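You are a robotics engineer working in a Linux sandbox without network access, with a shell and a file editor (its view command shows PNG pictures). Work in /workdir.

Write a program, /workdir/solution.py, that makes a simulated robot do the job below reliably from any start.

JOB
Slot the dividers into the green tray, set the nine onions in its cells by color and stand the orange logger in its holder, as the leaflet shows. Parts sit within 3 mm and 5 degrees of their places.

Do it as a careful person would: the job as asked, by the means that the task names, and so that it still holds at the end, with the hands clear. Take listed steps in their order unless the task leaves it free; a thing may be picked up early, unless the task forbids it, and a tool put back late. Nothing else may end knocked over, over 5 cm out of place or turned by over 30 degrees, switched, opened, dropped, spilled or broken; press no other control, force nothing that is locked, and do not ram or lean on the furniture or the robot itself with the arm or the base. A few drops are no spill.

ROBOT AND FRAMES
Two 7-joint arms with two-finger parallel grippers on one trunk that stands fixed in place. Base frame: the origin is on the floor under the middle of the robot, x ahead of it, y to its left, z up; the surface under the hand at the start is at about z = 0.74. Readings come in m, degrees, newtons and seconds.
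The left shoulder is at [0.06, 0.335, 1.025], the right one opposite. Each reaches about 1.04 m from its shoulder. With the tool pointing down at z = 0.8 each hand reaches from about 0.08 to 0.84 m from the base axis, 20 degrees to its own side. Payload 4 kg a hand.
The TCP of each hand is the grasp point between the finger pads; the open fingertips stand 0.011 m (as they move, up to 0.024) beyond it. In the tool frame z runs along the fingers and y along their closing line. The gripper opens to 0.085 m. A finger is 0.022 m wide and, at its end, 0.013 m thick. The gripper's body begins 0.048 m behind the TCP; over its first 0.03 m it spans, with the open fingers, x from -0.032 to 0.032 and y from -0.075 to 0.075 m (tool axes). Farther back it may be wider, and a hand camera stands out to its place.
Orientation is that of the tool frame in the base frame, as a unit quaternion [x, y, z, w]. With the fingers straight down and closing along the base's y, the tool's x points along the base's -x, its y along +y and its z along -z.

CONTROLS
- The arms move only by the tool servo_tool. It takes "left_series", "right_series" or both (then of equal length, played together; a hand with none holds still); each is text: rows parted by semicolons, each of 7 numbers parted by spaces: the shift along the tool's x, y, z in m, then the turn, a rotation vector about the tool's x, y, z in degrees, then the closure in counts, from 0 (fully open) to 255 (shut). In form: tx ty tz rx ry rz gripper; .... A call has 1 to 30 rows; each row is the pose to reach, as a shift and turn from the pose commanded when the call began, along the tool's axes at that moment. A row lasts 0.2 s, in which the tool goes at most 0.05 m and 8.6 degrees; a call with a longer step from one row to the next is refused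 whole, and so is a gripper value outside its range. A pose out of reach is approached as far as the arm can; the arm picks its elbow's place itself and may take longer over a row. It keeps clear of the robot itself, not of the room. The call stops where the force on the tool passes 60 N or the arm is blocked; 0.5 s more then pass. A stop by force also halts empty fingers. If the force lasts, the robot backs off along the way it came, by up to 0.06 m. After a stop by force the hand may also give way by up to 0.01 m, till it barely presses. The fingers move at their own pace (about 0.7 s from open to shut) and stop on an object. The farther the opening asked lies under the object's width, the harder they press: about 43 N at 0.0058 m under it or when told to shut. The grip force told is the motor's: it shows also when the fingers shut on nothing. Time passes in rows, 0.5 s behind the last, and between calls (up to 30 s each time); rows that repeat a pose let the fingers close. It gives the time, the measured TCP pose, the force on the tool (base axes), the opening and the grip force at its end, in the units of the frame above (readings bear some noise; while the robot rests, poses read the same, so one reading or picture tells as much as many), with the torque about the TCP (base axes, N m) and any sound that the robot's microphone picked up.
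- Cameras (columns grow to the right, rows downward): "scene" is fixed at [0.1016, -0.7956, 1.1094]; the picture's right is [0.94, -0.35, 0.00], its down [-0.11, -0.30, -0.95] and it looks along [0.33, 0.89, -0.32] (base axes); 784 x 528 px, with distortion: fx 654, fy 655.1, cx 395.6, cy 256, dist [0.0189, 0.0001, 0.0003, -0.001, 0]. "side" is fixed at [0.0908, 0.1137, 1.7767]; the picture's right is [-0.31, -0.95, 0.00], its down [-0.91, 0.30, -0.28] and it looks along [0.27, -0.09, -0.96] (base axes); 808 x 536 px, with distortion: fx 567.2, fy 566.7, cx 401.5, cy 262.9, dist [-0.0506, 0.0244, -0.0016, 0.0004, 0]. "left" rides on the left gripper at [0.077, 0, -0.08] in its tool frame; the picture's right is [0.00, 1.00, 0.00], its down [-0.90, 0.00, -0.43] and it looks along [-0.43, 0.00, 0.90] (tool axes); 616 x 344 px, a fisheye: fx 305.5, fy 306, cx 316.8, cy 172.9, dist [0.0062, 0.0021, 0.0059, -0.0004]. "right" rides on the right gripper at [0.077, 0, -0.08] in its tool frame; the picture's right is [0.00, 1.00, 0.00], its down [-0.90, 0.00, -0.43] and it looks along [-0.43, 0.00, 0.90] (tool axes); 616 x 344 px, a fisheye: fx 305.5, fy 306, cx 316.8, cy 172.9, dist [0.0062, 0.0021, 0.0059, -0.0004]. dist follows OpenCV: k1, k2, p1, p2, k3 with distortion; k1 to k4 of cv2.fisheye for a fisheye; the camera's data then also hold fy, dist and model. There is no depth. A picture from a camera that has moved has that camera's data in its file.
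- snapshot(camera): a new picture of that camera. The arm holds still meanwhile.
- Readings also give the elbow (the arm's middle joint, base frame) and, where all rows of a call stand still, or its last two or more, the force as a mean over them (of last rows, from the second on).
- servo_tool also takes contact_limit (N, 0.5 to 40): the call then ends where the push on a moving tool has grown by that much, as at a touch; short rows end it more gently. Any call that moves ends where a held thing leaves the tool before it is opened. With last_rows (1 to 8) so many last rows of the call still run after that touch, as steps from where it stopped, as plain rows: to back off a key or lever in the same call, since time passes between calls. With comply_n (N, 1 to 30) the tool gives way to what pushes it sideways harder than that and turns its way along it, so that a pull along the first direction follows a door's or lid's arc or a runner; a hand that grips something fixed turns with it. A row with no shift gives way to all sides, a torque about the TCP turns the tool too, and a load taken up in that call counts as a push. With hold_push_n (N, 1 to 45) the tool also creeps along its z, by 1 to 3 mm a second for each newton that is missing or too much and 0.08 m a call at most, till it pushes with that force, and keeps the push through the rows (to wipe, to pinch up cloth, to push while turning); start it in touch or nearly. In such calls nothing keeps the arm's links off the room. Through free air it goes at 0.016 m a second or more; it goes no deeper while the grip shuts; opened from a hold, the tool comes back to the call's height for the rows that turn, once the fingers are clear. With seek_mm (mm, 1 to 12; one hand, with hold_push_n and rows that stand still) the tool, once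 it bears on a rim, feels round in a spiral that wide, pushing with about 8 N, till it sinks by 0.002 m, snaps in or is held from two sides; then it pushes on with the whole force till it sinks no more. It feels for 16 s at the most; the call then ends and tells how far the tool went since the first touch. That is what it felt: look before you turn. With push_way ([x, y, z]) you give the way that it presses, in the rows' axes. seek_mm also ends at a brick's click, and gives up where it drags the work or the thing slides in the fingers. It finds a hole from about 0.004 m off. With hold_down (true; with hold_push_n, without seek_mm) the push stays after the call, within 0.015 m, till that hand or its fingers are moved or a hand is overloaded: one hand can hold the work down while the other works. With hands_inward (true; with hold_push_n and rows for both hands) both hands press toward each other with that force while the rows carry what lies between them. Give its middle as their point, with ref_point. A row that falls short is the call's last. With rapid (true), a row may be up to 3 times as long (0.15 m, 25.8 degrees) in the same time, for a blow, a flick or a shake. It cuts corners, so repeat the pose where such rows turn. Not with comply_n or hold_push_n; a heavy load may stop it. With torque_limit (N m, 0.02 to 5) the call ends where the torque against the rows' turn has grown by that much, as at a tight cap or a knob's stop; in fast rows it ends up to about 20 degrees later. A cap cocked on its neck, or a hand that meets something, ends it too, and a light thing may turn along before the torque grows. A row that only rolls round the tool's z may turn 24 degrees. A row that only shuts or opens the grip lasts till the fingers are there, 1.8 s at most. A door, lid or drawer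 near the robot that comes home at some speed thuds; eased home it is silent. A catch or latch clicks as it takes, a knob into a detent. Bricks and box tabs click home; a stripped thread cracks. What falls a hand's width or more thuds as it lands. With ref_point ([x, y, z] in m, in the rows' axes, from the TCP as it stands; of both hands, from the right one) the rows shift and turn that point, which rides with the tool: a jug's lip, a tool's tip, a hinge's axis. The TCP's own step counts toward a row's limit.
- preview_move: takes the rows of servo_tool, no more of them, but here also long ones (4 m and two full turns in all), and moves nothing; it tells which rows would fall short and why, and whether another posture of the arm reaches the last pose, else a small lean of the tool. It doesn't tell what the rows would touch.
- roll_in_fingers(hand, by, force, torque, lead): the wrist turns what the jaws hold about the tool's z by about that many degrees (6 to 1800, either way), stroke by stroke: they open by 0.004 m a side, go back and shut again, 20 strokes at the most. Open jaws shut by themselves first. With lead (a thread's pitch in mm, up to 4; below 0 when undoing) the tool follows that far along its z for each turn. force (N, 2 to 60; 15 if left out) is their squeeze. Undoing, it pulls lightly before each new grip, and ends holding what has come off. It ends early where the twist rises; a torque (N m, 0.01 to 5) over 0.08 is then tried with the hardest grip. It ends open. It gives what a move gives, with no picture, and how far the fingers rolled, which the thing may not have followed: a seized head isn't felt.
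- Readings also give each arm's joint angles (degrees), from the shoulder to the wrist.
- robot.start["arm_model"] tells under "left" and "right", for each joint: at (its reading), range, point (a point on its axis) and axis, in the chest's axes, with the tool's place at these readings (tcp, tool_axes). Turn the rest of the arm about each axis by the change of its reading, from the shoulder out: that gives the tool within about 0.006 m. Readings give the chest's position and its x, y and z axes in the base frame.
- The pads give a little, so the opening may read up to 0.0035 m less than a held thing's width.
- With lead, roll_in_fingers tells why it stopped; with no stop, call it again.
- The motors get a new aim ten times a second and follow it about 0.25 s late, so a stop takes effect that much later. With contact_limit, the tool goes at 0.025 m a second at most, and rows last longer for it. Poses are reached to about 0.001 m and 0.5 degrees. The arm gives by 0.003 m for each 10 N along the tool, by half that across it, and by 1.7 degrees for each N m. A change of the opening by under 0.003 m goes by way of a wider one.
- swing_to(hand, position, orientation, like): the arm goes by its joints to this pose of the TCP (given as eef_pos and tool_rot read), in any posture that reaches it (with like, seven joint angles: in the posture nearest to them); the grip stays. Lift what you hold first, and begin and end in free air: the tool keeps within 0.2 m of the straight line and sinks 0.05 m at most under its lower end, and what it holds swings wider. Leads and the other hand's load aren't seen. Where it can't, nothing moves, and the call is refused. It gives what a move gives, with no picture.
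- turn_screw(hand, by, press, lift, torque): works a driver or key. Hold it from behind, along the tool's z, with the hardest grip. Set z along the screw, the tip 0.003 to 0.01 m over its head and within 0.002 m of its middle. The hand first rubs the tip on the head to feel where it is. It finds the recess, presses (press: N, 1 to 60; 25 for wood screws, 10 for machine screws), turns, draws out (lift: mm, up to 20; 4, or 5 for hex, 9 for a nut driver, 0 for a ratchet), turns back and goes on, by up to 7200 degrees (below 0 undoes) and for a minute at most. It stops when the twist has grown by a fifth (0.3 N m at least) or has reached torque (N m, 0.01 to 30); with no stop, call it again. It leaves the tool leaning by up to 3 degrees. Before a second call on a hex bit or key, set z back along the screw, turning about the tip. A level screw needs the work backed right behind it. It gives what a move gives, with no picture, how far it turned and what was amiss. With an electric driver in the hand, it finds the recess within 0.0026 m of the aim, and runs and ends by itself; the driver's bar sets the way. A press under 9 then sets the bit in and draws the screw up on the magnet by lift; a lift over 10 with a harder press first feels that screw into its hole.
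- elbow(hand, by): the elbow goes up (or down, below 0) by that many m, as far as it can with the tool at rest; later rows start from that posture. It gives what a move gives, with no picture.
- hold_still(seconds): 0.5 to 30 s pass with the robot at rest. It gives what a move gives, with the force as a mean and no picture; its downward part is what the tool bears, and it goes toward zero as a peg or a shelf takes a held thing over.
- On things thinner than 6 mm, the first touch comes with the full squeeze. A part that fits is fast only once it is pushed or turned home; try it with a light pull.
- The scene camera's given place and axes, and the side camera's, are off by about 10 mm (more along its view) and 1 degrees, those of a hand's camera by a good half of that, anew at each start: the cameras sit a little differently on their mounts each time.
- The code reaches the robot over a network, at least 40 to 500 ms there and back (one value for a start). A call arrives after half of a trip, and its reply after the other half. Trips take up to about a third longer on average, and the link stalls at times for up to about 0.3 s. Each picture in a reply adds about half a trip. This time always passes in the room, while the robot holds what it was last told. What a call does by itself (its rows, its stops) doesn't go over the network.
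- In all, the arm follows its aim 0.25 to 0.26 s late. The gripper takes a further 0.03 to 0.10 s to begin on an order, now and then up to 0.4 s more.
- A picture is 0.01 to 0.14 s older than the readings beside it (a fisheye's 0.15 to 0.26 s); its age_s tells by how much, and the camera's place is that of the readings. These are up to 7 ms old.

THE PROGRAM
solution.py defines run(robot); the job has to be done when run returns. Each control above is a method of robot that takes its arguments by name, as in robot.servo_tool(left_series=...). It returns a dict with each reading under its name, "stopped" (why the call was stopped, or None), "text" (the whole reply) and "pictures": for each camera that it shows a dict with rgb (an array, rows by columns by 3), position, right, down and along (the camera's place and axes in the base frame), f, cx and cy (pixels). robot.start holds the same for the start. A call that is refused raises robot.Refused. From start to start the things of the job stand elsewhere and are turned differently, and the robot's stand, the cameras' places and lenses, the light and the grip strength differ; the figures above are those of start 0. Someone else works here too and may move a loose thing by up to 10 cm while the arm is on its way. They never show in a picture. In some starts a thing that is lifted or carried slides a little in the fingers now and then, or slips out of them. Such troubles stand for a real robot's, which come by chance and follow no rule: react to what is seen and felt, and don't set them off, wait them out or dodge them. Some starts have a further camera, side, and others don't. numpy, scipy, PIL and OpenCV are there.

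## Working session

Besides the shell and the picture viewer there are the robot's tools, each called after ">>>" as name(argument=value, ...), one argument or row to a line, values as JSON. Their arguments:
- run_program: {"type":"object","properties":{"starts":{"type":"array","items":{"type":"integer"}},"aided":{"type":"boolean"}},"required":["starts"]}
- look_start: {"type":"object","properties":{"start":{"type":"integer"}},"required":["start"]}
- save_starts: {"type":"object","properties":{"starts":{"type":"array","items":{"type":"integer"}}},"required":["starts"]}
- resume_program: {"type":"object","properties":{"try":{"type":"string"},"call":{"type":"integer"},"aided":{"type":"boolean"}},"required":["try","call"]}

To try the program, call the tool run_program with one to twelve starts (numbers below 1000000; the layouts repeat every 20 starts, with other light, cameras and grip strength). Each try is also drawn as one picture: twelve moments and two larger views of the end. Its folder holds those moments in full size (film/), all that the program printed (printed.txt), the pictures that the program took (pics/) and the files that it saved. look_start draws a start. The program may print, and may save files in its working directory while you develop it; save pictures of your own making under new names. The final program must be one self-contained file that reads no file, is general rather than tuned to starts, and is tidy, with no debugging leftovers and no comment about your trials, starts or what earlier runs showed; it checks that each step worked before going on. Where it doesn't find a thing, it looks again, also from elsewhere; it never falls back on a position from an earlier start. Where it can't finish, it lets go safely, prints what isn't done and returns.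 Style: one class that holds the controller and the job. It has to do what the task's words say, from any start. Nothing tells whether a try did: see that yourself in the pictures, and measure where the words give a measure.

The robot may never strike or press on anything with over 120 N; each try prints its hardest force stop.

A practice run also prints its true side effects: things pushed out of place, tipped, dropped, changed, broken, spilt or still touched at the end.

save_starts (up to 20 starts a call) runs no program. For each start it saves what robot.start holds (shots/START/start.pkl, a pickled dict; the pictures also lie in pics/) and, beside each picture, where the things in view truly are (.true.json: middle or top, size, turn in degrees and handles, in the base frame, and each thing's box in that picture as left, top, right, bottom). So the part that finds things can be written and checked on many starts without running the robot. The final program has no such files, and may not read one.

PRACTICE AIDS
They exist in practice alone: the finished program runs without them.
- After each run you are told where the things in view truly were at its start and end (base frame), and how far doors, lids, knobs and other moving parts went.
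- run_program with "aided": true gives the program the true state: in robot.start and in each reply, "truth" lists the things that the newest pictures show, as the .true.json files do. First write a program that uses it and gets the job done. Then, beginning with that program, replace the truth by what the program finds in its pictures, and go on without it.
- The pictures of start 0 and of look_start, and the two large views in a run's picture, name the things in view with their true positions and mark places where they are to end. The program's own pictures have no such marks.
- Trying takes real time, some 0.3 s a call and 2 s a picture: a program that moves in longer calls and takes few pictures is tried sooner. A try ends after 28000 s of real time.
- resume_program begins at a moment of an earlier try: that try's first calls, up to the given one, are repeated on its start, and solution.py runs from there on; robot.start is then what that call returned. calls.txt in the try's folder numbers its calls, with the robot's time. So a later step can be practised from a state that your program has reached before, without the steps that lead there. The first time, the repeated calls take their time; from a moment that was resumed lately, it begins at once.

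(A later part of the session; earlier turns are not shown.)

```bash
cd /workdir; cp dev/job_v3.py solution.py; cat dev/src/c_geom.py dev/src/d_robot.py
```

```text
def tool_axes(yaw, pitch):
    """The tool's axes as columns. The camera looks along the yaw, and a pitch tips the fingers that way."""
    angles = np.stack(np.broadcast_arrays(yaw, -np.asarray(pitch)), -1)
    return Rotation.from_euler('ZY', angles, degrees=True).as_matrix() * [-1, 1, -1]


def pose_of(position, axes):
    yaw = bearing(axes[:2, 1]) - 90
    return np.r_[position, yaw, np.degrees(np.arctan2(axes[:2, 2] @ heading(yaw), -axes[2, 2]))]


def at_height(pose, height):
    return np.r_[pose[:2], height, pose[3:]]


def upright(pose):
    """The pose with no more pitch than the wrist can carry about without flipping over."""
    return np.r_[pose[:4], max(pose[4], min(PITCHES))]


def steps(start, goal, shift, turn=ROW_TURN):
    """Evenly spaced poses after start, up to goal."""
    count = max(np.linalg.norm((goal - start)[:3]) / shift, np.linalg.norm((goal - start)[3:]) / turn, 1)
    return np.linspace(start, goal, int(np.ceil(count - 1e-6)) + 1)[1:]


def paced(path, shift):
    """Rows along a path of poses that start and end gently."""
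    moves = np.diff(path, axis=0)
    lengths = np.maximum(np.linalg.norm(moves[:, :3], axis=1) / shift, np.linalg.norm(moves[:, 3:], axis=1) / ROW_TURN)
    marks = np.r_[0, np.cumsum(lengths + 1e-9)]
    count = int(np.ceil(marks[-1])) + 2
    speeds = np.minimum(np.minimum(np.arange(1, count + 1), np.arange(count, 0, -1)) / 2.5, 1)
    times = np.cumsum(speeds) / speeds.sum() * marks[-1]
    return np.stack([np.interp(times, marks, column) for column in path.T], -1)


def box_gap(place, half, points):
    """How far these points are outside a box that stands at the place."""
    beyond = abs(relative(place, points)) - half
    return np.linalg.norm(np.maximum(beyond, 0), axis=-1) + np.minimum(beyond.max(-1), 0)


def hand_for(spot):
    return 'left' if spot[1] > 0 else 'right'


def cheapest(options):
    return min(options, key=lambda option: option.cost)


def counts(gap):
    return int(round(np.clip(255 * (1 - gap / 0.085), 0, 255)))


class Job:
    """The controller and the job. A step that fails raises RuntimeError and is tried afresh."""

    def __init__(self, robot):
        self.robot = robot
        self.state = robot.start
        self.shoulder, self.roll_sign, self.mount, self.cast = {}, {}, {}, {}
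        self.pose, self.command, self.doubt = {}, {}, {}
        self.grip = dict.fromkeys(HANDS, 0)
        self.held = dict.fromkeys(HANDS)
        self.active = 'left'
        self.tray = self.rack = self.leaflet = None
        self.things, self.spare = [], []
        for hand in HANDS:
            model, picture = robot.start['arm_model'][hand], robot.start['pictures'][hand]
            self.shoulder[hand] = np.add(robot.start['chest position'], model['point'][1])
            self.roll_sign[hand] = np.sign(model['axis'][6][2])
            frame = np.c_[picture['right'], picture['down'], picture['along']]
            self.mount[hand] = np.r_[(picture['position'] - self.measured(hand)[0]) @ frame, 0, 0, 0]
            self.cast[hand] = np.percentile(picture['rgb'], 75, (0, 1))
            self.resync(hand)

    # Moving

    def measured(self, hand):
        return np.array(self.state[hand + '_eef_pos']), Rotation.from_quat(self.state[hand + '_tool_rot']).as_matrix()

    def gap(self, hand):
        return self.state[hand + '_finger_gap']

    def arm(self, hand, poses):
        """From the shoulder to the wrist, for these poses."""
        fingers = tool_axes(poses[..., 3], poses[..., 4])[..., 2]
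        return poses[..., :3] - WRIST * fingers - self.shoulder[hand]

    def facing(self, hand, spot):
        """The yaw that leaves the wrist in the middle of its roll above this spot."""
        return bearing(spot[:2] - self.shoulder[hand][:2]) + 180

    def handier(self, hand, place):
        """The half turn, or none, that makes the place's yaw the easier one for the wrist."""
        return np.array([0, 0, 180 * (abs(wrap(place[2] - self.facing(hand, place))) > 90)])

    def resync(self, hand, doubt=1.0):
        """Takes the measured pose as the commanded one, after a call that ended early."""
        self.command[hand] = self.measured(hand)
        self.pose[hand] = pose_of(*self.command[hand])
        self.doubt[hand] = doubt

    def follow(self, hand, poses, **options):
        """Plays the poses as rows. Returns False if a touch or the arm's reach ended them early."""
        poses = np.concatenate([poses, poses[-1:]])
        for part in np.array_split(poses, np.ceil(len(poses) / (30 if options else 21))):
            origin, axes = self.command[hand]
            turns = axes.T @ tool_axes(part[:, 3], part[:, 4])
            rows = np.c_[(part[:, :3] - origin) @ axes, Rotation.from_matrix(turns).as_rotvec(degrees=True)]
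            series = '; '.join(' '.join('%.6f' % value for value in row) + ' %d' % self.grip[hand] for row in rows)
            self.state = self.robot.servo_tool(**{hand + '_series': series}, **options)
            position, measured = self.measured(hand)
            goal, goal_axes = part[-1, :3], tool_axes(*part[-1, 3:])
            twist = Rotation.from_matrix(goal_axes.T @ measured).as_rotvec()
            if self.state['stopped'] or np.linalg.norm(position - goal) > 0.008 or np.linalg.norm(twist) > 0.05:
                self.resync(hand, 0.1 if self.state['stopped'] else 1.0)
                self.check_hold(hand)
                return False
            loaded = np.linalg.norm(self.state[hand + '_wrist_force']) > 2.5
            gain = 0 if loaded else self.doubt[hand] / (self.doubt[hand] + 1)
            self.doubt[hand] = self.doubt[hand] * (1 - gain) + 0.02
            self.command[hand] = (goal + gain * (position - goal),
                                  goal_axes @ Rotation.from_rotvec(gain * twist).as_matrix())
            self.pose[hand] = part[-1]
        self.check_hold(hand)
        return True

    def check_hold(self, hand):
        if self.held[hand] and self.gap(hand) < self.held[hand].least_gap:
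            lost, self.held[hand] = self.held[hand], None
            raise RuntimeError('the %s slipped out of the fingers' % lost.name)

    def near_turn(self, hand, pose):
        """The same pose, with its yaw counted from the hand's present one."""
        return np.r_[pose[:3], self.pose[hand][3] + wrap(pose[3] - self.pose[hand][3]), pose[4]]

    def glide(self, hand, pose, shift=0.025):
        """A short straight move through free air."""
        if not self.follow(hand, paced(np.array([self.pose[hand], self.near_turn(hand, pose)]), shift)):
            raise RuntimeError('the %s arm could not finish a move' % hand)

    def feel(self, hand, pose, limit, shift=0.002):
        """A slow straight move that ends at a touch. Returns True if there was none."""
        return self.follow(hand, steps(self.pose[hand], self.near_turn(hand, pose), shift, 1.0), contact_limit=limit)

    def rise(self, hand, height=CARRY):
        if self.pose[hand][2] < height - 0.002:
            self.glide(hand, at_height(self.pose[hand], height), 0.02)

    def set_gap(self, hand, gap):
        self.grip[hand] = counts(gap)
        self.state = self.robot.servo_tool(**{hand + '_series': '; '.join(['0 0 0 0 0 0 %d' % self.grip[hand]] * 2)})

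    def leaflet_gap(self, hand, poses):
        """How far the hand and what it holds stay from the leaflet and the space behind it, for each pose."""
        if self.leaflet is None:
            return np.ones(len(poses))
        balls = np.concatenate([HAND_BALLS, self.held[hand].balls]) if self.held[hand] else HAND_BALLS
        centres = poses[:, None, :3] + balls[:, :3] @ tool_axes(poses[:, 3], poses[:, 4]).transpose(0, 2, 1)
        x, y = np.moveaxis(relative(self.leaflet, centres[..., :2]), -1, 0)
        before = (centres[..., 2] - TABLE) * np.sin(LEAFLET_LEAN) - y * np.cos(LEAFLET_LEAN)
        outside = np.max([before, abs(x) - LEAFLET_HALF_WIDTH, centres[..., 2] - LEAFLET_TOP], 0)
        return (outside - balls[:, 3]).min(1)

    def route(self, hand, goal):
        """A path to the goal that keeps off the shoulder, the leaflet and the ends of the wrist's roll."""
        start, goal = self.pose[hand].copy(), np.array(goal, float)
        ends = [bearing(self.arm(hand, upright(pose))) for pose in (start, goal)]
        roll = self.roll_sign[hand] * self.state[hand + '_joint angles'][6]
        roll += wrap(start[3] - ends[0] - 180 - roll)
        goal[3] = start[3] + ends[1] - ends[0] + wrap(goal[3] - ends[1] - 180) - roll
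        least = min(0.33, *(np.linalg.norm(self.arm(hand, pose)[:2]) for pose in (start, goal)))
        back = np.r_[turned([0, -1], -90 if self.leaflet is None else self.leaflet[2]), 0, 0, 0]
        paths = []
        for pull in np.arange(0, 0.26, 0.05):
            corners = [start, upright(start), upright(start) + pull * back,
                       upright(goal) + pull * back, upright(goal), goal]
            path = np.concatenate([[start]] + [steps(a, b, 0.01, 3) for a, b in zip(corners, corners[1:])])
            arm = self.arm(hand, path)[:, :2]
            path[:, :2] += unit(arm) * np.maximum(least - np.linalg.norm(arm, axis=1), 0)[:, None]
            gaps = self.leaflet_gap(hand, path)
            if gaps.min() >= min(0.02, gaps[0], max(gaps[-1], 0.002)) - 0.002:
                return path
            paths.append((gaps.min(), path))
        gap, path = max(paths, key=lambda option: option[0])
        if gap < 0:
            raise RuntimeError('the leaflet is in the way')
        return path

    def raise_elbow(self, hand, tolerance=45):
        """Brings the elbow back above the arm if it has swung out by more than the tolerance."""
        arm = unit(self.arm(hand, self.pose[hand]))
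        elbow, up = (unit(v - v @ arm * arm) for v in (self.state[hand + '_elbow'] - self.shoulder[hand], UP))
        if elbow @ up < np.cos(np.radians(tolerance)):
            self.state = self.robot.elbow(hand=hand, by=0.25)
            self.resync(hand)

    def travel(self, hand, goal):
        """A move above the things on the table, with the other arm parked first."""
        if hand != self.active:
            self.park()
            self.active = hand
        self.rise(hand)
        for _ in range(3):
            arrived = self.follow(hand, paced(self.route(hand, goal), 0.03 if self.held[hand] else ROW_SHIFT))
            self.raise_elbow(hand, 45 if arrived else 5)
            if arrived:
                return
        raise RuntimeError('the %s arm could not get to its place' % hand)

    def park(self):
        hand, outward = self.active, 38 * SIDE[self.active]
        self.travel(hand, np.r_[self.shoulder[hand][:2] + 0.37 * heading(outward), 0.96, 180 + outward, 0])

    def strain(self, hand, poses, margin=0.008):
        """A cost for working in each pose and above it: infinite out of reach or at the leaflet."""
        above = poses.copy()
        above[:, 2] = np.maximum(poses[:, 2], CARRY)
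        arm = self.arm(hand, poses)
        near, far = np.linalg.norm(arm[:, :2], axis=1), np.linalg.norm(self.arm(hand, above), axis=1)
        roll = abs(wrap(poses[:, 3] - bearing(arm.T) - 180))
        room = np.minimum(self.leaflet_gap(hand, poses), self.leaflet_gap(hand, above))
        cost = ((roll / 100) ** 4 + (poses[:, 4] / 8) ** 2 + 60 * np.maximum(0.30 - near, 0)
                + 40 * np.maximum(far - 0.68, 0) + 100 * np.maximum(0.04 - room, 0))
        return np.where((near > 0.26) & (far < 0.722) & (roll < 140) & (room > margin), cost, np.inf)

    # Looking

    def view(self, hand, picture=None):
        picture = picture or self.robot.snapshot(camera=hand)['pictures'][hand]
        view = make_view(picture, *self.measured(hand), self.gap(hand), self.mount[hand], self.cast[hand])
        view.hand = hand
        return view

    def look(self, hand, spot, yaw=None, ahead=0.06, height=LOOK):
        """A view in which the spot lies this far ahead of the point under the camera, as nearly as can be."""
        yaws = self.facing(hand, spot) + np.arange(-120, 121, 15) if yaw is None else np.array([yaw])
        shifts = grid(np.arange(-0.3, 0.301, 0.01), np.arange(-0.3, 0.301, 0.01)).reshape(-1, 2)
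        shifts = shifts[np.argsort(np.linalg.norm(shifts, axis=1))]
        for tried in (shifts[:1], shifts[::3]):
            poses = np.array([np.r_[spot[:2] + heading(angle) * (CAMERA_BEHIND - ahead) + shift, height, angle, 0]
                              for angle in yaws for shift in tried])
            cost = self.strain(hand, poses) + 200 * np.tile(np.linalg.norm(tried, axis=1), len(yaws))
            cost[np.linalg.norm(self.arm(hand, poses)[:, :2], axis=1) < 0.28 + 0.6 * (height - LOOK)] = np.inf
            if np.isfinite(cost.min()):
                self.travel(hand, poses[cost.argmin()])
                view = self.view(hand)
                hide_leaflet(view, self.leaflet)
                return view
        raise RuntimeError('there is no place to look from')

    def survey(self, hand, x):
        """Views of this arm's half of the table, from high places this far ahead."""
        side, views = SIDE[hand], []
        turn = 1 if self.roll_sign[hand] * self.state[hand + '_joint angles'][6] < 0 else -1
        for y, yaw in ((0.07 if turn == side else 0.19, 90), (0.33, 90), (0.22, 170)):
            self.travel(hand, np.array([x, side * y, HIGH, turn * yaw, 0]))
            views.append(self.view(hand))
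        return views

    def search(self, find, name, views, near):
        """What find gives for these views or, failing that, for a view from above near or any other spot."""
        spots = sorted(SEARCH_SPOTS, key=lambda spot: (hand_for(spot) != hand_for(near), distance(spot, near)))
        sweep = ([self.look(hand_for(spot), spot, height=OVERLOOK)] for spot in [near] + spots)
        for views in itertools.chain([views], sweep):
            found = find(views)
            if found is not None:
                return found
        raise RuntimeError('the %s was not found' % name)

    def calibrate(self, hand):
        """Finds the camera's true mount from views of the tray in several directions, and returns those."""
        for _ in range(3):
            facing = self.facing(hand, self.tray)
            turns = ((90, 0.05, LOOK), (0, -0.05, OVERLOOK), (0, 0.06, LOOK), (-90, -0.05, LOOK))
            views = [self.look(hand, self.tray[:2] + turned([0, aside], facing + turn), facing + turn, 0.075, height)
                     for turn, aside, height in turns]
            fit = fit_tray(views, self.tray, self.mount[hand])
            if fit:
                self.tray, self.mount[hand] = fit
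                return views
            self.tray = self.search(search_tray, 'tray', views[-2:], self.tray)
        raise RuntimeError('the %s camera could not be set up on the tray' % hand)

    def find_tray(self, hand, turn, spot=(0, 0), ahead=0.0):
        """Measures the tray in a view of a spot within it, best its middle, and returns the view."""
        local = np.r_[spot, turn]
        for attempt in range(4):
            before = self.tray
            place = nested(before, local)
            view = self.look(hand, place, place[2], ahead + 0.005 * attempt, LOOK + 0.015 * attempt)
            self.tray = self.search(lambda views: locate_tray(views, before), 'tray', [view], before)
            self.things = [thing if thing.level == TABLE else
                           thing_at(thing.name, placed(self.tray, relative(before, thing.spot)), FLOOR, thing.radius)
                           for thing in self.things]
            if distance(nested(self.tray, local), place) < 0.012 and distance(self.pose[hand], view.tcp) < 0.005:
                return view
        raise RuntimeError('the tray could not be measured')

    def level(self, spots):
        """The height of the ground at these spots."""
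        inside = (box_gap(self.tray, TRAY_HALF, spots) < 0) | (distance(spots, placed(self.tray, CUP)) < CUP_RADIUS)
        return np.where(inside, FLOOR, TABLE)

    def note(self, view):
        """Brings the list of the onions and the logger up to date with a view."""
        loggers = find_upright_loggers(view, self.level) or find_fallen_loggers(view, self.level)
        found = [thing for thing in find_onions(view, self.level) + loggers
                 if abs(thing.spot[1]) < WORK_HALF_WIDTH and box_gap(self.rack, RACK_HALF, thing.spot) > 0]

        def gone(thing):
            in_sight = (distance(thing.spot, view.eye) < 0.7 * (view.eye[2] - TABLE) and thing.level == TABLE
                        and sample(view.usable, ball_rim(view, thing.grip, 0.03, 16)[0]).min() > 0.99)
            return in_sight or any(distance(thing.spot, new.spot) < 0.03 for new in found)

        self.things = found + [thing for thing in self.things if not gone(thing)]

    def forget(self, spot):
        self.things = [thing for thing in self.things if distance(thing.spot, spot) > 0.025]
```

```bash
cd /workdir; cat -n dev/src/e_job.py
```

```text
     1	    # Gripping
     2	
     3	    def room(self, points, skip=None):
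     4	        """How far these points are from the tray, the rack, the leaflet's foot and every known thing but skip."""
     5	        spots = points[..., :2]
     6	        leaflet = nested(self.leaflet, [0, LEAFLET_DEPTH / 2, 0])
     7	        shapes = [(distance(spots, thing.spot) - thing.reach, thing.top) for thing in self.things if thing is not skip]
     8	        shapes += [(box_gap(self.tray, TRAY_HALF, spots), RIM),
     9	                   (box_gap(nested(self.tray, LABEL), LABEL_HALF, spots), RIM),
    10	                   (distance(spots, placed(self.tray, CUP)) - CUP_RADIUS, RIM),
    11	                   (box_gap(self.rack, RACK_HALF, spots), RACK_TOP),
    12	                   (box_gap(leaflet, [LEAFLET_HALF_WIDTH, LEAFLET_DEPTH / 2], spots), RACK_TOP)]
    13	        return np.min([np.maximum(gap, points[..., 2] - top) for gap, top in shapes], 0)
    14	
    15	    def cell_of(self, thing):
    16	        """The middle of the cell that the thing is in, or None."""
    17	        if box_gap(self.tray, TRAY_HALF, thing.spot) > 0:
    18	            return None
    19	        return placed(self.tray, CELL_PITCH * np.clip(np.round(relative(self.tray, thing.spot) / CELL_PITCH), -1, 1))
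    20	
    21	    def slack(self, thing):
    22	        """How much wider than the thing the fingers open; a cell leaves them little room."""
    23	        return 0.018 if self.cell_of(thing) is None else 0.005
    24	
    25	    def stances(self, thing, choices=None):
    26	        """For each (hand, pitch) that reaches it, the best pose in which to grip the thing or to let go of it."""
    27	        cell, half = self.cell_of(thing), thing.radius + self.slack(thing) / 2
    28	        fingers = raised(grid([-0.011, 0, 0.011], [-half - 0.013, -half, half, half + 0.013]), fingertip(2 * half))
    29	        outline, margin = np.concatenate([fingers.reshape(-1, 3), HAND_CORNERS]), 0.008
    30	        if cell is not None:
    31	            choices = [(self.tray[2] + DIAGONALS, 0)]
    32	        elif thing.lying is not None and not choices:
    33	            choices = [([thing.lying, thing.lying + 180], pitch) for pitch in PITCHES]
    34	            choices.append(([thing.lying + 180], RIGHTING_PITCH))
    35	            margin -= HALF_OPEN_GAIN
    36	        stances = {}
    37	        for yaws, pitch in choices or [(YAWS, pitch) for pitch in PITCHES]:
    38	            axes = tool_axes(yaws, pitch)
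    39	            poses = np.c_[thing.grip - thing.beyond * axes[..., 2], yaws, np.full(len(yaws), pitch)]
    40	            if cell is None:
    41	                room = self.room(poses[:, None, :3] + outline @ axes.transpose(0, 2, 1), thing).min(1)
    42	                crowding = 400 * np.maximum(0.012 - room, 0) + 1500 * np.maximum(-room, 0)
    43	            else:
    44	                poses[:, :2] = cell
    45	                crowding = 2000 * abs(axes[:, :2, 1] @ (thing.spot - cell))
    46	            for hand in HANDS:
    47	                cost = self.strain(hand, poses, margin) + crowding + (hand != self.active)
    48	                if np.isfinite(cost.min()):
    49	                    stances[hand, pitch] = SimpleNamespace(cost=cost.min(), hand=hand, pose=poses[cost.argmin()],
    50	                                                           thing=thing)
    51	        return stances
    52	
    53	    def grasp(self, hand, pose, name, point, width, slack, balls=()):
    54	        """Grips a thing of this width and lifts it, noting where its point lies in the hand."""
    55	        self.set_gap(hand, width + slack)
    56	        self.travel(hand, at_height(pose, CARRY))
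    57	        self.glide(hand, at_height(pose, pose[2] + 0.04))
    58	        if not self.feel(hand, pose, 5, 0.004):
    59	            raise RuntimeError('the fingers met something above the %s' % name)
    60	        position, axes = self.measured(hand)
    61	        self.set_gap(hand, 0)
    62	        if not max(width - 0.006, width / 2) < self.gap(hand) < width + 0.003:
    63	            raise RuntimeError('the fingers missed the %s' % name)
    64	        self.held[hand] = SimpleNamespace(name=name, width=width, slack=slack, least_gap=self.gap(hand) / 2,
    65	                                          origin=pose, offset=(point - position) @ axes * [1, 0, 1],
    66	                                          pitch=pose_of(position, axes)[4], balls=np.reshape(balls, (-1, 4)))
    67	        self.glide(hand, at_height(pose, pose[2] + 0.03), 0.01)
    68	        self.rise(hand)
    69	
    70	    def holding_at(self, hand, point, yaw, tilt=0.0):
    71	        """The tool pose that brings the held thing's point there."""
    72	        held = self.held[hand]
    73	        return np.r_[point - tool_axes(yaw, held.pitch + tilt) @ held.offset, yaw, held.pitch + tilt]
    74	
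    75	    def lower(self, hand, pose):
    76	        """Lowers the held thing. Returns True if it has touched down with the hand at the pose."""
    77	        self.travel(hand, at_height(pose, CARRY))
    78	        high, near, low = (self.near_turn(hand, at_height(pose, pose[2] + lift)) for lift in (0.06, 0.03, -0.008))
    79	        self.glide(hand, high)
    80	        self.follow(hand, np.concatenate([steps(high, near, 0.004), steps(near, low, 0.002)]), contact_limit=3.5)
    81	        return bool(self.state['stopped']) and self.pose[hand][2] < pose[2] + 0.008
    82	
    83	    def release(self, hand, slack):
    84	        """Opens by the slack and lifts the hand straight up."""
    85	        width, self.held[hand] = self.held[hand].width, None
    86	        self.set_gap(hand, width + slack)
    87	        self.glide(hand, at_height(self.pose[hand], self.pose[hand][2] + 0.035), 0.01)
    88	
    89	    def let_go(self):
    90	        """Puts back whatever the hands hold and lifts them clear."""
    91	        for hand in HANDS:
    92	            held = self.held[hand]
    93	            if held:
    94	                for nudge in turned(NUDGES, held.origin[3]):
    95	                    if self.lower(hand, held.origin + np.r_[nudge, 0, 0, 0]):
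    96	                        break
    97	                self.release(hand, held.slack)
    98	            elif self.grip[hand] == counts(0):
    99	                self.set_gap(hand, self.gap(hand) + 0.008)
   100	            self.rise(hand)
   101	
   102	    # Dividers
   103	
   104	    def find_divider(self, hand, colour):
   105	        """The place of a divider of this colour in the rack, with its yaw as the hand should take it."""
   106	        top = RACK_FLOOR + DIVIDER_HEIGHT - 0.002
   107	        for height, slack in ((LOOK, 0.004), (LOOK + 0.03, 0.004), (OVERLOOK, 0.015)):
   108	            before = self.rack + self.handier(hand, self.rack)
   109	            view = self.look(hand, before, before[2], 0.1, height)
   110	            self.rack = self.search(search_rack, 'rack', [view], before)
   111	            if distance(before, self.rack) > 0.03:
   112	                continue
   113	            slots = [nested(self.rack + self.handier(hand, self.rack), [0, y, 0]) for y in RACK_SLOTS]
   114	            shares = [max(share(view, colour, raised(placed(slot, patch(0, y, 0.045, 0)), top))
   115	                          for y in np.arange(-0.006, 0.0061, 0.001)) for slot in slots]
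   116	            for index in np.argsort(-np.round(shares, 1), kind='stable'):
   117	                if shares[index] > 0.5:
   118	                    view = self.look(hand, slots[index], slots[index][2], DIVIDER_LENGTH[colour] / 2 + 0.005)
   119	                    place = measure_divider(view, slots[index], colour, slack)
   120	                    if place is not None:
   121	                        return place
   122	        raise RuntimeError('no %s divider was found in the rack' % colour)
   123	
   124	    def take_divider(self, hand, colour):
   125	        place, half = self.find_divider(hand, colour), DIVIDER_LENGTH[colour] / 2
   126	        tips = np.r_[place[:2], RACK_FLOOR + 0.010]
   127	        poses = np.array([np.r_[tips - fingertip(0) * tool_axes(place[2], pitch)[:, 2], place[2], pitch]
   128	                          for pitch in (0, 8, 15)])
   129	        cost = self.strain(hand, poses)
   130	        if np.isinf(cost.min()):
   131	            raise RuntimeError('the %s divider is out of reach' % colour)
   132	        self.grasp(hand, poses[cost.argmin()], colour + ' divider', np.r_[place[:2], RACK_FLOOR], 0.004, 0.016,
   133	                   [(x, 0, 0.02, 0.02) for x in (-half, half)])
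   134	
   135	    def slot_in(self, hand, slot, half):
   136	        """Sets the divider's near end against the wall, swings the far end in and pushes it home."""
   137	        def pose(shift, height, tilt):
   138	            middle = np.r_[placed(slot, [shift - half + half * np.cos(np.radians(tilt)), 0]),
   139	                           height + half * np.sin(np.radians(tilt))]
   140	            return self.near_turn(hand, self.holding_at(hand, middle, slot[2], tilt))
   141	
   142	        corners = [pose(0.0025, RIM + 0.005, 3), pose(0.0025, RIM - 0.006, 3), pose(-0.0025, RIM - 0.006, 3),
   143	                   pose(-0.0025, RIM - 0.006, 0), pose(-0.0015, RIM - 0.014, 0)]
   144	        rows = np.concatenate([steps(a, b, 0.0015, 0.4) for a, b in zip(corners, corners[1:])])
   145	        self.glide(hand, pose(0.0025, RIM + 0.025, 3))
   146	        if not (self.feel(hand, corners[0], 6, 0.004) and self.follow(hand, rows, contact_limit=6)):
   147	            return False
   148	        home = pose(-0.0015, FLOOR, 0)
   149	        self.feel(hand, at_height(home, home[2] - 0.003), 6)
   150	        return self.pose[hand][2] < home[2] + 0.008
   151	
   152	    def insert_divider(self, hand, colour, local):
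   153	        half = DIVIDER_LENGTH[colour] / 2
   154	        for nudge in NUDGES:
   155	            local = local + self.handier(hand, nested(self.tray, local))
   156	            self.find_tray(hand, local[2], local[:2], half)
   157	            if self.slot_in(hand, nested(nested(self.tray, local), np.r_[nudge, 0]), half):
   158	                self.release(hand, 0.012)
   159	                return
   160	        raise RuntimeError('the %s divider would not go into its slot' % colour)
   161	
   162	    def press_divider(self, hand, local):
   163	        """Presses both ends of a divider down with the shut fingers."""
   164	        self.set_gap(hand, 0)
   165	        slot = nested(self.tray, local)
   166	        for end in (-0.075, 0.075):
   167	            place = nested(slot + self.handier(hand, slot), [end, 0, 0])
   168	            pose = np.r_[place[:2], RIM + fingertip(0) - 0.003, place[2], 0]
   169	            self.travel(hand, at_height(pose, CARRY))
   170	            self.feel(hand, pose, 10, 0.003)
   171	            self.rise(hand)
   172	
   173	    def inspect_slot(self, hand, colour, local):
   174	        """How far the divider is from being home in its slot; infinite if it isn't there."""
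   175	        across = np.add(local, [0, 0, 90])
   176	        across += self.handier(hand, nested(self.tray, across))
   177	        self.set_gap(hand, 0.085)
   178	        self.find_tray(hand, across[2])
   179	        place = nested(self.tray, across)
   180	        return divider_miss(self.look(hand, place, place[2], 0.12), nested(self.tray, local), colour)
   181	
   182	    def fill_slot(self, colour, local):
   183	        hand = hand_for(self.rack + self.tray)
   184	        miss = self.inspect_slot(hand, colour, local)
   185	        if np.isinf(miss):
   186	            self.take_divider(hand, colour)
   187	            self.insert_divider(hand, colour, local)
   188	            miss = self.inspect_slot(hand, colour, local)
   189	        if DIVIDER_TOLERANCE < miss < np.inf:
   190	            self.press_divider(hand, local)
   191	            miss = self.inspect_slot(hand, colour, local)
   192	        if miss > DIVIDER_TOLERANCE:
   193	            raise RuntimeError('a %s divider is not home in its slot' % colour)
   194	
   195	    # Onions and logger
   196	
   197	    def seat(self, name, local):
   198	        """The thing as it is to end."""
   199	        return thing_at(name, placed(self.tray, local), FLOOR)
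   200	
   201	    def occupant(self, seat):
   202	        return next((thing for thing in self.things if distance(thing.spot, seat.spot) < 0.025), None)
   203	
   204	    def loose(self, name, views=()):
   205	        """The things of this name that are in none of its seats, as known after these views, or None."""
   206	        for view in views:
   207	            self.note(view)
   208	        seated = [self.occupant(self.seat(*seat)) for seat in SEATS if seat[0] == name]
   209	        return [thing for thing in self.things
   210	                if thing.name == name and not any(thing is other for other in seated)] or None
   211	
   212	    def find_loose(self, name):
   213	        return self.search(lambda views: self.loose(name, views), name, [], self.pose[self.active])
   214	
   215	    def direct_moves(self, picks, places):
   216	        """The ways to go from one of these stances to one of those without changing the grip."""
   217	        return [SimpleNamespace(cost=picks[key].cost + places[key].cost, pick=picks[key], place=places[key])
   218	                for key in picks if key in places]
   219	
   220	    def choose(self, name, local):
   221	        """The thing for this seat, such that it and the later seats of its kind are filled most easily."""
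   222	        things = self.find_loose(name)
   223	        seats = [self.seat(*seat) for seat in SEATS[SEATS.index((name, local)):] if seat[0] == name]
   224	        picks, places = ([self.stances(thing) for thing in group] for group in (things, seats))
   225	        costs = [[min([move.cost for move in self.direct_moves(pick, place)] + [STOPOVER_COST if pick else 100])
   226	                  for place in places] for pick in picks]
   227	        orders = itertools.permutations(range(len(things)), min(len(things), len(seats)))
   228	        return things[min(orders, key=lambda order: sum(costs[i][k] for k, i in enumerate(order)))[0]]
   229	
   230	    def righting(self, hand, pitch, spot):
   231	        """The stance in which to leave a fallen logger at the spot: stood up, or else laid so that it can be."""
   232	        sideways = self.facing(hand, spot) + np.array([-80, 80])
   233	        if pitch == RIGHTING_PITCH:
   234	            target, pitch, yaws = thing_at('logger', spot, TABLE), pitch - 90, sideways[[heading(sideways)[0].argmax()]]
   235	            extra = 300 * max(0.55 - distance(spot, self.shoulder[hand]), 0)
   236	        else:
   237	            target, yaws, extra = thing_at('logger', spot, TABLE, lying=sideways[0]), sideways, 120
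   238	        stance = self.stances(target, [(yaws, pitch)]).get((hand, pitch))
   239	        if stance:
   240	            stance.cost += extra
   241	        return stance
   242	
   243	    def stopovers(self, thing, picks, places):
   244	        """The moves to free spots on the table from which the thing can go on to one of the places."""
   245	        for spot, room in zip(self.spare, self.room(raised(self.spare, TABLE)) - thing.reach):
   246	            if room < 0.016:
   247	                continue
   248	            stops = self.stances(thing_at(thing.name, spot, TABLE, thing.radius))
   249	            onward = min((move.cost for move in self.direct_moves(stops, places)), default=100)
   250	            extra = STOPOVER_COST + 50 * max(0.046 - room, 0)
   251	            for key, pick in picks.items():
   252	                stop = stops.get(key) if thing.lying is None else self.righting(*key, spot)
   253	                if stop:
   254	                    yield SimpleNamespace(cost=pick.cost + stop.cost + onward + extra, pick=pick, place=stop)
   255	
   256	    def plan(self, thing, seat, hands=HANDS):
   257	        """The next move for the thing: to the seat if one grip will do, else to a free spot on the table."""
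   258	        picks = {key: pick for key, pick in self.stances(thing).items() if pick.hand in hands}
   259	        places = self.stances(seat)
   260	        moves = self.direct_moves(picks, places) if thing.level == TABLE and thing.lying is None else []
   261	        if all(move.cost > STOPOVER_COST for move in moves):
   262	            moves += self.stopovers(thing, picks, places)
   263	        if not moves:
   264	            raise RuntimeError('the %s is out of reach' % thing.name)
   265	        return cheapest(moves)
   266	
   267	    def take(self, guess, seat):
   268	        """Looks closely at a thing and picks it up. Returns the move begun, or None if the thing isn't there."""
   269	        self.forget(guess.spot)
   270	        pick = self.plan(guess, seat).pick
   271	        self.set_gap(pick.hand, 0.085)
   272	        for ahead, height in ((0.05, CARRY), (0.0, LOOK), (0.06, OVERLOOK)):
   273	            self.note(self.look(pick.hand, guess.spot, pick.pose[3], ahead, height))
   274	            thing = self.occupant(guess)
   275	            if thing:
   276	                break
   277	        if thing is None or thing.name != guess.name:
   278	            return None
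   279	        move = self.plan(thing, seat, [pick.hand])
   280	        self.grasp(pick.hand, move.pick.pose, thing.name, thing.grip, 2 * thing.radius, self.slack(thing))
   281	        return move
   282	
   283	    def set_down(self, move, target, yaw):
   284	        """Lowers the held thing to where the target is and lets go. Returns False if something was in the way."""
   285	        hand, tilt = move.pick.hand, move.place.pose[4] - move.pick.pose[4]
   286	        if not self.lower(hand, self.holding_at(hand, target.grip, yaw, tilt)):
   287	            return False
   288	        self.forget(move.pick.thing.spot)
   289	        self.things.append(target)
   290	        self.release(hand, self.slack(target))
   291	        return True
   292	
   293	    def bring(self, name, local):
   294	        """Clears the seat and sets a thing of this name in it."""
   295	        for _ in range(10):
   296	            seat = self.seat(name, local)
   297	            move = self.take(self.occupant(seat) or self.choose(name, local), seat)
   298	            if move is None:
   299	                continue
   300	            hand, target, yaw = move.pick.hand, move.place.thing, move.place.pose[3]
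   301	            if target is not seat:
   302	                spare, self.spare = self.spare, self.spare[distance(self.spare, target.spot) > 0.06]
   303	                if not self.set_down(move, target, yaw):
   304	                    raise RuntimeError('the %s could not be set down on the table' % target.name)
   305	                self.spare = spare
   306	                continue
   307	            turn = yaw - self.tray[2]
   308	            for nudge in NUDGES:
   309	                self.find_tray(hand, turn)
   310	                if self.set_down(move, self.seat(name, local + nudge), self.tray[2] + turn):
   311	                    return
   312	            raise RuntimeError('the %s would not go into its place' % name)
   313	        raise RuntimeError('no %s could be brought to its place' % name)
   314	
   315	    def inspect_seat(self, name, local, tolerance):
   316	        """Whether a thing of this name sits in the seat, within the tolerance."""
   317	        stances = self.stances(self.seat(name, local))
   318	        if not stances:
   319	            raise RuntimeError('the place of the %s is out of reach' % name)
   320	        stance = cheapest(stances.values())
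   321	        expected = self.occupant(self.seat(name, local))
   322	        for ahead in (0.03, 0.07, -0.01) if expected else (0.03,):
   323	            view = self.find_tray(stance.hand, stance.pose[3] - self.tray[2], local, ahead)
   324	            seat = self.seat(name, local)
   325	            self.forget(seat.spot)
   326	            self.note(view)
   327	            thing = self.occupant(seat)
   328	            if thing:
   329	                return thing.name == name and distance(thing.spot, seat.spot) < tolerance
   330	        return False
   331	
   332	    def fill_seat(self, name, local, onion_tolerance):
   333	        tolerance = LOGGER_TOLERANCE if name == 'logger' else onion_tolerance
   334	        if not self.inspect_seat(name, local, tolerance):
   335	            self.bring(name, local)
   336	            if not self.inspect_seat(name, local, tolerance):
   337	                raise RuntimeError('the %s is off its place' % name)
   338	
   339	    # The job
   340	
   341	    def spots_on_table(self):
   342	        """Spots that lie amid the things on the table, and so are on it too."""
   343	        corners = grid([-1, 1], [-1, 1]).reshape(-1, 2)
   344	        known = np.concatenate([[thing.spot for thing in self.things], placed(self.tray, corners * TRAY_HALF),
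   345	                                placed(self.rack, corners * RACK_HALF),
   346	                                placed(self.leaflet, corners * [LEAFLET_HALF_WIDTH, 0])])
   347	        spots = grid(*(np.arange(low, high, 0.03) for low, high in zip(known.min(0), known.max(0)))).reshape(-1, 2)
   348	        return spots[(raised(spots, 1) @ ConvexHull(known).equations.T).max(1) < -0.01]
   349	
   350	    def find_things(self, views):
   351	        """Surveys the table, sets up both cameras and notes where everything is."""
   352	        for x in (0.47, 0.53, 0.40):
   353	            views = views + self.survey('right', x) + self.survey('left', x)
   354	            self.leaflet = search_leaflet(views)
   355	            if self.leaflet is not None:
   356	                break
   357	        else:
   358	            raise RuntimeError('the leaflet was not found')
   359	        self.tray = self.search(search_tray, 'tray', views, TABLE_MIDDLE)
   360	        closer = self.calibrate('right') + self.calibrate('left')
   361	        for view in views + closer:
   362	            aim(view, self.mount[view.hand])
   363	        self.leaflet = fit_leaflet(views, self.leaflet)
   364	        for view in views:
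   365	            hide_leaflet(view, self.leaflet)
   366	        self.rack = self.search(search_rack, 'rack', views, self.tray)
   367	        for view in views + closer:
   368	            self.note(view)
   369	        self.find_loose('logger')
   370	        self.spare = self.spots_on_table()
   371	
   372	    def persist(self, step, *arguments):
   373	        """Tries a step afresh till it goes through. Returns None then, or else its last fault."""
   374	        for _ in range(TRIES):
   375	            try:
   376	                self.let_go()
   377	                return step(*arguments)
   378	            except (RuntimeError, ValueError, self.robot.Refused) as error:
   379	                fault = error
   380	        return fault
   381	
   382	    def run(self):
   383	        fault = self.persist(self.find_things, [self.view(hand, self.state['pictures'][hand]) for hand in HANDS])
   384	        for slot in SLOTS:
   385	            fault = fault or self.persist(self.fill_slot, *slot)
   386	        if fault:
   387	            print('Not done: the dividers are not all in, and the onions and the logger are not set; %s.' % fault)
   388	        else:
   389	            for tolerance in ONION_TOLERANCES:
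   390	                faults = [self.persist(self.fill_seat, *seat, tolerance) for seat in SEATS]
   391	            for (name, (x, y)), fault in zip(SEATS, faults):
   392	                if fault:
   393	                    print('Not done: the %s at %.0f, %.0f mm in the tray; %s.' % (name, 1000 * x, 1000 * y, fault))
   394	        fault = self.persist(self.park)
   395	        if fault:
   396	            print('Not done: the hands are not clear; %s.' % fault)
   397	
   398	
   399	def run(robot):
   400	    Job(robot).run()
```

```bash
cd /workdir/dev; cat src/harness.py src/trace.py mk.sh ed.py t42.py nt.py; cat x5.py
```

```text
# ---- development harness ----
import pickle, time, traceback, functools, sys
np.set_printoptions(precision=4, suppress=True, linewidth=250)
_LOG = []; _OUT = []; _DEPTH = [0]
def _say(*a):
    _OUT.append('  ' * _DEPTH[0] + ' '.join(str(x) for x in a))
class _Rec:
    def __init__(s, robot):
        s._r = robot; s.start = robot.start; s.Refused = robot.Refused; _LOG.append(('start', {}, robot.start))
    def __getattr__(s, name):
        f = getattr(s._r, name)
        def call(**kw):
            try: r = f(**kw)
            except s.Refused as e:
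                _LOG.append((name, kw, str(e))); _say('REFUSED', name, e); raise
            _LOG.append((name, kw, r)); n = len(_LOG) - 1
            if name == 'snapshot': _say('#%d snap %s' % (n, kw['camera']))
            else:
                h = kw.get('hand') or ('left' if 'left_series' in kw else 'right')
                if h + '_eef_pos' in r:
                    _say('#%d %s%s t%.0f' % (n, h[0], '' if name == 'servo_tool' else ' ' + name, r['clock']), r[h + '_eef_pos'], 'F', r.get(h + '_mean force', r[h + '_wrist_force']), 'M', r[h + '_moment'], 'gap', r[h + '_finger_gap'], 'J', np.round(r[h + '_joint angles']).astype(int), 'STOP ' + r['stopped'][11:75] if r['stopped'] else '')
            return r
        return call
def _short(x):
    if isinstance(x, SimpleNamespace):
        if hasattr(x, 'rgb'): return 'view'
        if hasattr(x, 'reach'): return '<%s %.4f %.4f z%.3f r%.4f%s>' % (x.name.split()[0], *x.spot, x.level, x.radius, '' if x.lying is None else ' lying%.0f' % x.lying)
        return '{' + ' '.join('%s=%s' % (k, _short(v)) for k, v in vars(x).items() if k != 'balls') + '}'
    if isinstance(x, (list, tuple)): return '[' + ', '.join(str(_short(v)) for v in x[:12]) + ']'
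    if isinstance(x, np.ndarray): return str(x) if x.size < 10 else 'array'
    if isinstance(x, (float, np.floating)): return round(float(x), 4)
    if callable(x): return getattr(x, '__name__', 'f')
    return x
def _trace(f, method):
    @functools.wraps(f)
    def g(*a, **k):
        head = '%s(%s)' % (f.__name__, ', '.join(str(_short(x)) for x in a[method:]))
        if method: _say('>', head)
        _DEPTH[0] += 1
        try: r = f(*a, **k)
        except Exception as e:
            _DEPTH[0] -= 1; _say('!', f.__name__, repr(e)); raise
        _DEPTH[0] -= 1
        if not method: _say('=', head, '->', _short(r))
        elif r is not None and not hasattr(r, 'rgb'): _say('<', f.__name__, _short(r))
        return r
    return g
for _n in TRACE_F:
    if _n in globals(): globals()[_n] = _trace(globals()[_n], 0)
for _n in TRACE_M:
    if hasattr(Job, _n): setattr(Job, _n, _trace(getattr(Job, _n), 1))
def run(robot):
    t = time.time()
    try: (EXPERIMENT if 'EXPERIMENT' in globals() else lambda j: j.run())(Job(_Rec(robot)))
    except BaseException as e:
        _say(traceback.format_exc()); print('CRASH', repr(e)[:200], traceback.format_exc().splitlines()[-4:-2])
    print('calls', len(_LOG), 'secs', round(time.time() - t), 'fails', sorted({l.strip().split('Error(')[-1][:48] for l in _OUT if l.strip().startswith('!')}))
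    open('trace.txt', 'w').write('\n'.join(_OUT) + '\n')
    if 'REPLAY' not in globals():
        def strip(r):
            if isinstance(r, str): return r
            r = dict(r)
            if 'pictures' in r: r['pictures'] = {c: {k: v for k, v in p.items() if k != 'rgb'} | {'sum': int(p['rgb'].sum())} for c, p in r['pictures'].items()}
            return r
        pickle.dump([(n, k, strip(r)) for n, k, r in _LOG], open('log.pkl', 'wb'))
TRACE_F = ['search_tray', 'search_rack', 'search_leaflet', 'fit_leaflet', 'fit_tray', 'measure_divider', 'divider_miss', 'find_onions', 'find_upright_loggers', 'find_fallen_loggers']
TRACE_M = ['calibrate', 'find_things', 'grasp', 'release', 'lower', 'find_divider', 'slot_in', 'fill_slot', 'press_divider', 'fill_seat', 'inspect_seat', 'bring', 'choose', 'take', 'find_tray', 'park']
cd /workdir/dev; cat src/[a-e]_*.py > job.py
if [ "$1" = final ]; then cp job.py ../solution.py; else cat job.py src/trace.py $1 src/harness.py > ../solution.py; fi
python3 -m py_compile ../solution.py
import glob
def rep(a,b,count=1):
    hits=[p for p in sorted(glob.glob('/workdir/dev/src/[a-e]_*.py')) if a in open(p).read()]
    assert len(hits)==1,(a,hits); s=open(hits[0]).read(); assert count==0 or s.count(a)==count,(a,s.count(a))
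    open(hits[0],'w').write(s.replace(a,b))
"""old and new divider measurements on recorded views, plain and overexposed"""
from ev import *
import job_v3 as old
from collections import Counter
def bright(level):
    def make(run,h):
        g=level/np.percentile(loadpic(f'/workdir/runs/{run}/pics/000_{h}.png')['rgb'],75,(0,1)).mean(); return lambda x:np.clip(np.round(x*g),0,255).astype(np.uint8)
    return make
C=Counter(); EX=[]
for run in sys.argv[1:]:
    run=os.path.basename(run); out,get=views(run)
    for l in open(f'/workdir/runs/{run}/trace.txt'):
        s=l.strip(); m=re.match(r'#(\d+) snap',s)
        if m: n=int(m[1])
        if not s.startswith(('= measure_divider','= divider_miss')): continue
        head,res=s.split(' -> '); col='white' if 'white' in head else 'blue'; g=nums(head)[:3]
        for a,f in (('plain',lambda x:x),('265',bright(265)(run,out[n][0])),('285',bright(285)(run,out[n][0]))):
            v=get(n,f)
            if 'miss' in head:
                o=float(res); cls=lambda r:'inf' if np.isinf(r) else 'home' if r<DIVIDER_TOLERANCE else 'high'
                C['miss',col,a,'was '+cls(o),'old '+cls(old.divider_miss(v,g,col)),'new '+cls(divider_miss(v,g,col))]+=1
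            else:
                r=measure_divider(v,g,col); o=old.measure_divider(v,g,col,0.004)
                new='none' if r is None else 'askew' if abs(r[1])>0.004 else 'off' if res!='None' and distance(r[0],nums(res))>0.0015 else 'ok'
                C['meas',col,a,'was '+('none' if res=='None' else 'ok'),'old '+('none' if o is None else 'ok'),'new '+new]+=1
                if a=='plain' and r: EX.append(r[1])
for k in sorted(C): print(*k,C[k])
print(np.percentile(EX,[0,5,50,95,100])*1e3)
"""views of a run without trace: nominal TCP, mounts calibrated again from its own pictures"""
from t37 import *
def bare(run,tray):
    S={n:p for n,t,p in seq(run)}; d='/workdir/runs/'+run; m0=np.array([0.077,0,-0.08])@M0
    casts={h:np.percentile(loadpic(d+'/pics/000_%s.png'%h)['rgb'],75,(0,1)) for h in HANDS}; mounts={h:np.r_[m0,0,0,0] for h in HANDS}
    def get(n,gap=0.085):
        h=os.path.basename(S[n])[:-4].split('_')[1]; pic=loadpic(S[n]); F=Rotation.from_matrix(np.c_[pic['right'],pic['down'],pic['along']]).as_matrix()
        v=make_view(pic,np.array(pic['position'])-F@m0,F@M0.T,gap,mounts[h],casts[h]); v.raw=pic['rgb']; v.hand=h; return v
    for h,ns in (('right',list(S)[6:10]),('left',list(S)[10:14])):
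        fit=fit_tray([get(n) for n in ns],np.array(tray,float),mounts[h]); mounts[h]=fit[1]
    return S,get,fit[0],casts

def EXPERIMENT(j):
    rng = np.random.default_rng(int(abs(j.state['left_eef_pos'][0]) * 1e4))
    def P(*a):
        f = j.persist(*a)
        if f: print('FAULT', a[0].__name__, a[1:] if a[0].__name__ != 'find_things' else '', f)
    P(j.find_things, [j.view(h, j.state['pictures'][h]) for h in HANDS])
    if j.rack is None: return
    for slot in SLOTS: P(j.fill_slot, *slot)
    for seat in SEATS: P(j.fill_seat, *seat)
    def topple(k):
        _say('### topple')
        seat = j.seat(*SEATS[9]); move = None
        move = j.take(j.occupant(seat) or j.find_loose('logger')[0], seat)
        if not move: raise RuntimeError('no logger to topple')
        h = move.pick.hand; ok = j.spare[j.spare[:, 0] > j.spare[:, 0].min() + 0.05]
        spots = ok[(j.room(raised(ok, TABLE)) > (0.055, 0.04, 0.07)[k])]
        for _ in range(500):
            spot = spots[rng.integers(len(spots))]
            pose = j.holding_at(h, np.r_[spot, TABLE + 0.052], rng.uniform(0, 360), 30 - j.held[h].pitch)
            if j.strain(h, pose[None])[0] < 17: break
        j.travel(h, at_height(pose, CARRY)); j.glide(h, pose); j.release(h, 0.04); j.rise(h)
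    for k in range(2):
        P(topple, k); P(j.fill_seat, *SEATS[9])
    P(j.park)
```

```bash
cd /workdir; ls runs | wc -l; grep -l "slipped" runs/*/trace.txt runs/*/printed.txt 2>/dev/null | wc -l; for f in $(grep -l "slipped" runs/*/trace.txt 2>/dev/null); do echo $f $(grep -m3 "! grasp\|! lower\|! slot_in\|! find_tray" $f | grep slipped | cut -c1-110); done; echo; grep -l "missed the .* divider" runs/*/trace.txt; cat dev/ev.py | head -60; cat dev/t37.py; cat dev/t39.py
```

```text
97
14
runs/007_start3/trace.txt ! grasp RuntimeError('the blue divider slipped out of the fingers')
runs/009_start14/trace.txt ! grasp RuntimeError('the blue divider slipped out of the fingers')
runs/015_start7/trace.txt ! grasp RuntimeError('the logger slipped out of the fingers')
runs/016_start14/trace.txt ! grasp RuntimeError('the blue divider slipped out of the fingers') ! lower RuntimeError('the logger slipped out of the fingers')
runs/016_start17/trace.txt ! grasp RuntimeError('the white divider slipped out of the fingers')
runs/020_start142/trace.txt ! grasp RuntimeError('the white divider slipped out of the fingers')
runs/020_start147/trace.txt ! grasp RuntimeError('the white divider slipped out of the fingers')

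"""evaluate aided runs from log.pkl: final errors by the last truth seen of each thing"""
from ld import *
import sys
def body(t): return np.r_[np.array(t['centre'][:2])+turned([-0.016,0.0115],t['yaw']),t['yaw']]
def load(run): return pickle.load(open(f'/workdir/runs/{run}/log.pkl','rb'))
if __name__=='__main__':
    L=load(sys.argv[1]); T=[(i,r['truth']) for i,(n,k,r) in enumerate(L) if not isinstance(r,str) and 'truth' in r]
    print(len(T),len(L)); print(T[-2][0],T[-2][1][:2] if isinstance(T[-2][1],list) else T[-2][1])
"""sequence of snapshots of a run without trace: call, hand, TCP height and spot"""
from ld import *
import sys
def seq(run):
    d='/workdir/runs/'+run; calls=[l.split() for l in open(d+'/calls.txt')]; snaps=[c for c in calls if c[-1]=='snapshot']
    pics=sorted((p for p in glob.glob(d+'/pics/*.png') if not os.path.basename(p).startswith('000')),key=lambda p:int(os.path.basename(p).split('_')[0]))
    assert len(pics)==len(snaps),(len(pics),len(snaps))
    return [(int(c[0]),float(c[1]),p) for c,p in zip(snaps,pics)]
if __name__=='__main__':
    run=sys.argv[1]; S=seq(run); print(len(S)); a,b,st=map(int,sys.argv[2:5]); ims=[]
    for n,t,p in S[a:b:st]:
        im=cv2.resize(cv2.imread(p),(176,98),interpolation=cv2.INTER_AREA); cv2.putText(im,'%d'%n,(2,95),0,.42,(0,255,255)); ims.append(im)
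    ims+=[ims[0]*0]*(-len(ims)%9)
    cv2.imwrite('../view/a.png',np.vstack([np.hstack(ims[k:k+9]) for k in range(0,len(ims),9)]))
"""compact story of a run without trace: per snapshot the hand and the number of calls since the last one"""
from t37 import *
for run in sys.argv[1:]:
    S=seq(os.path.basename(run)); print(run[-3:],' '.join('%s%s%d'%('' if k%10 else '|%d:'%b[0],os.path.basename(b[2]).split('_')[1][0],b[0]-a[0]) for k,(a,b) in enumerate(zip(S[13:],S[14:]))))
```

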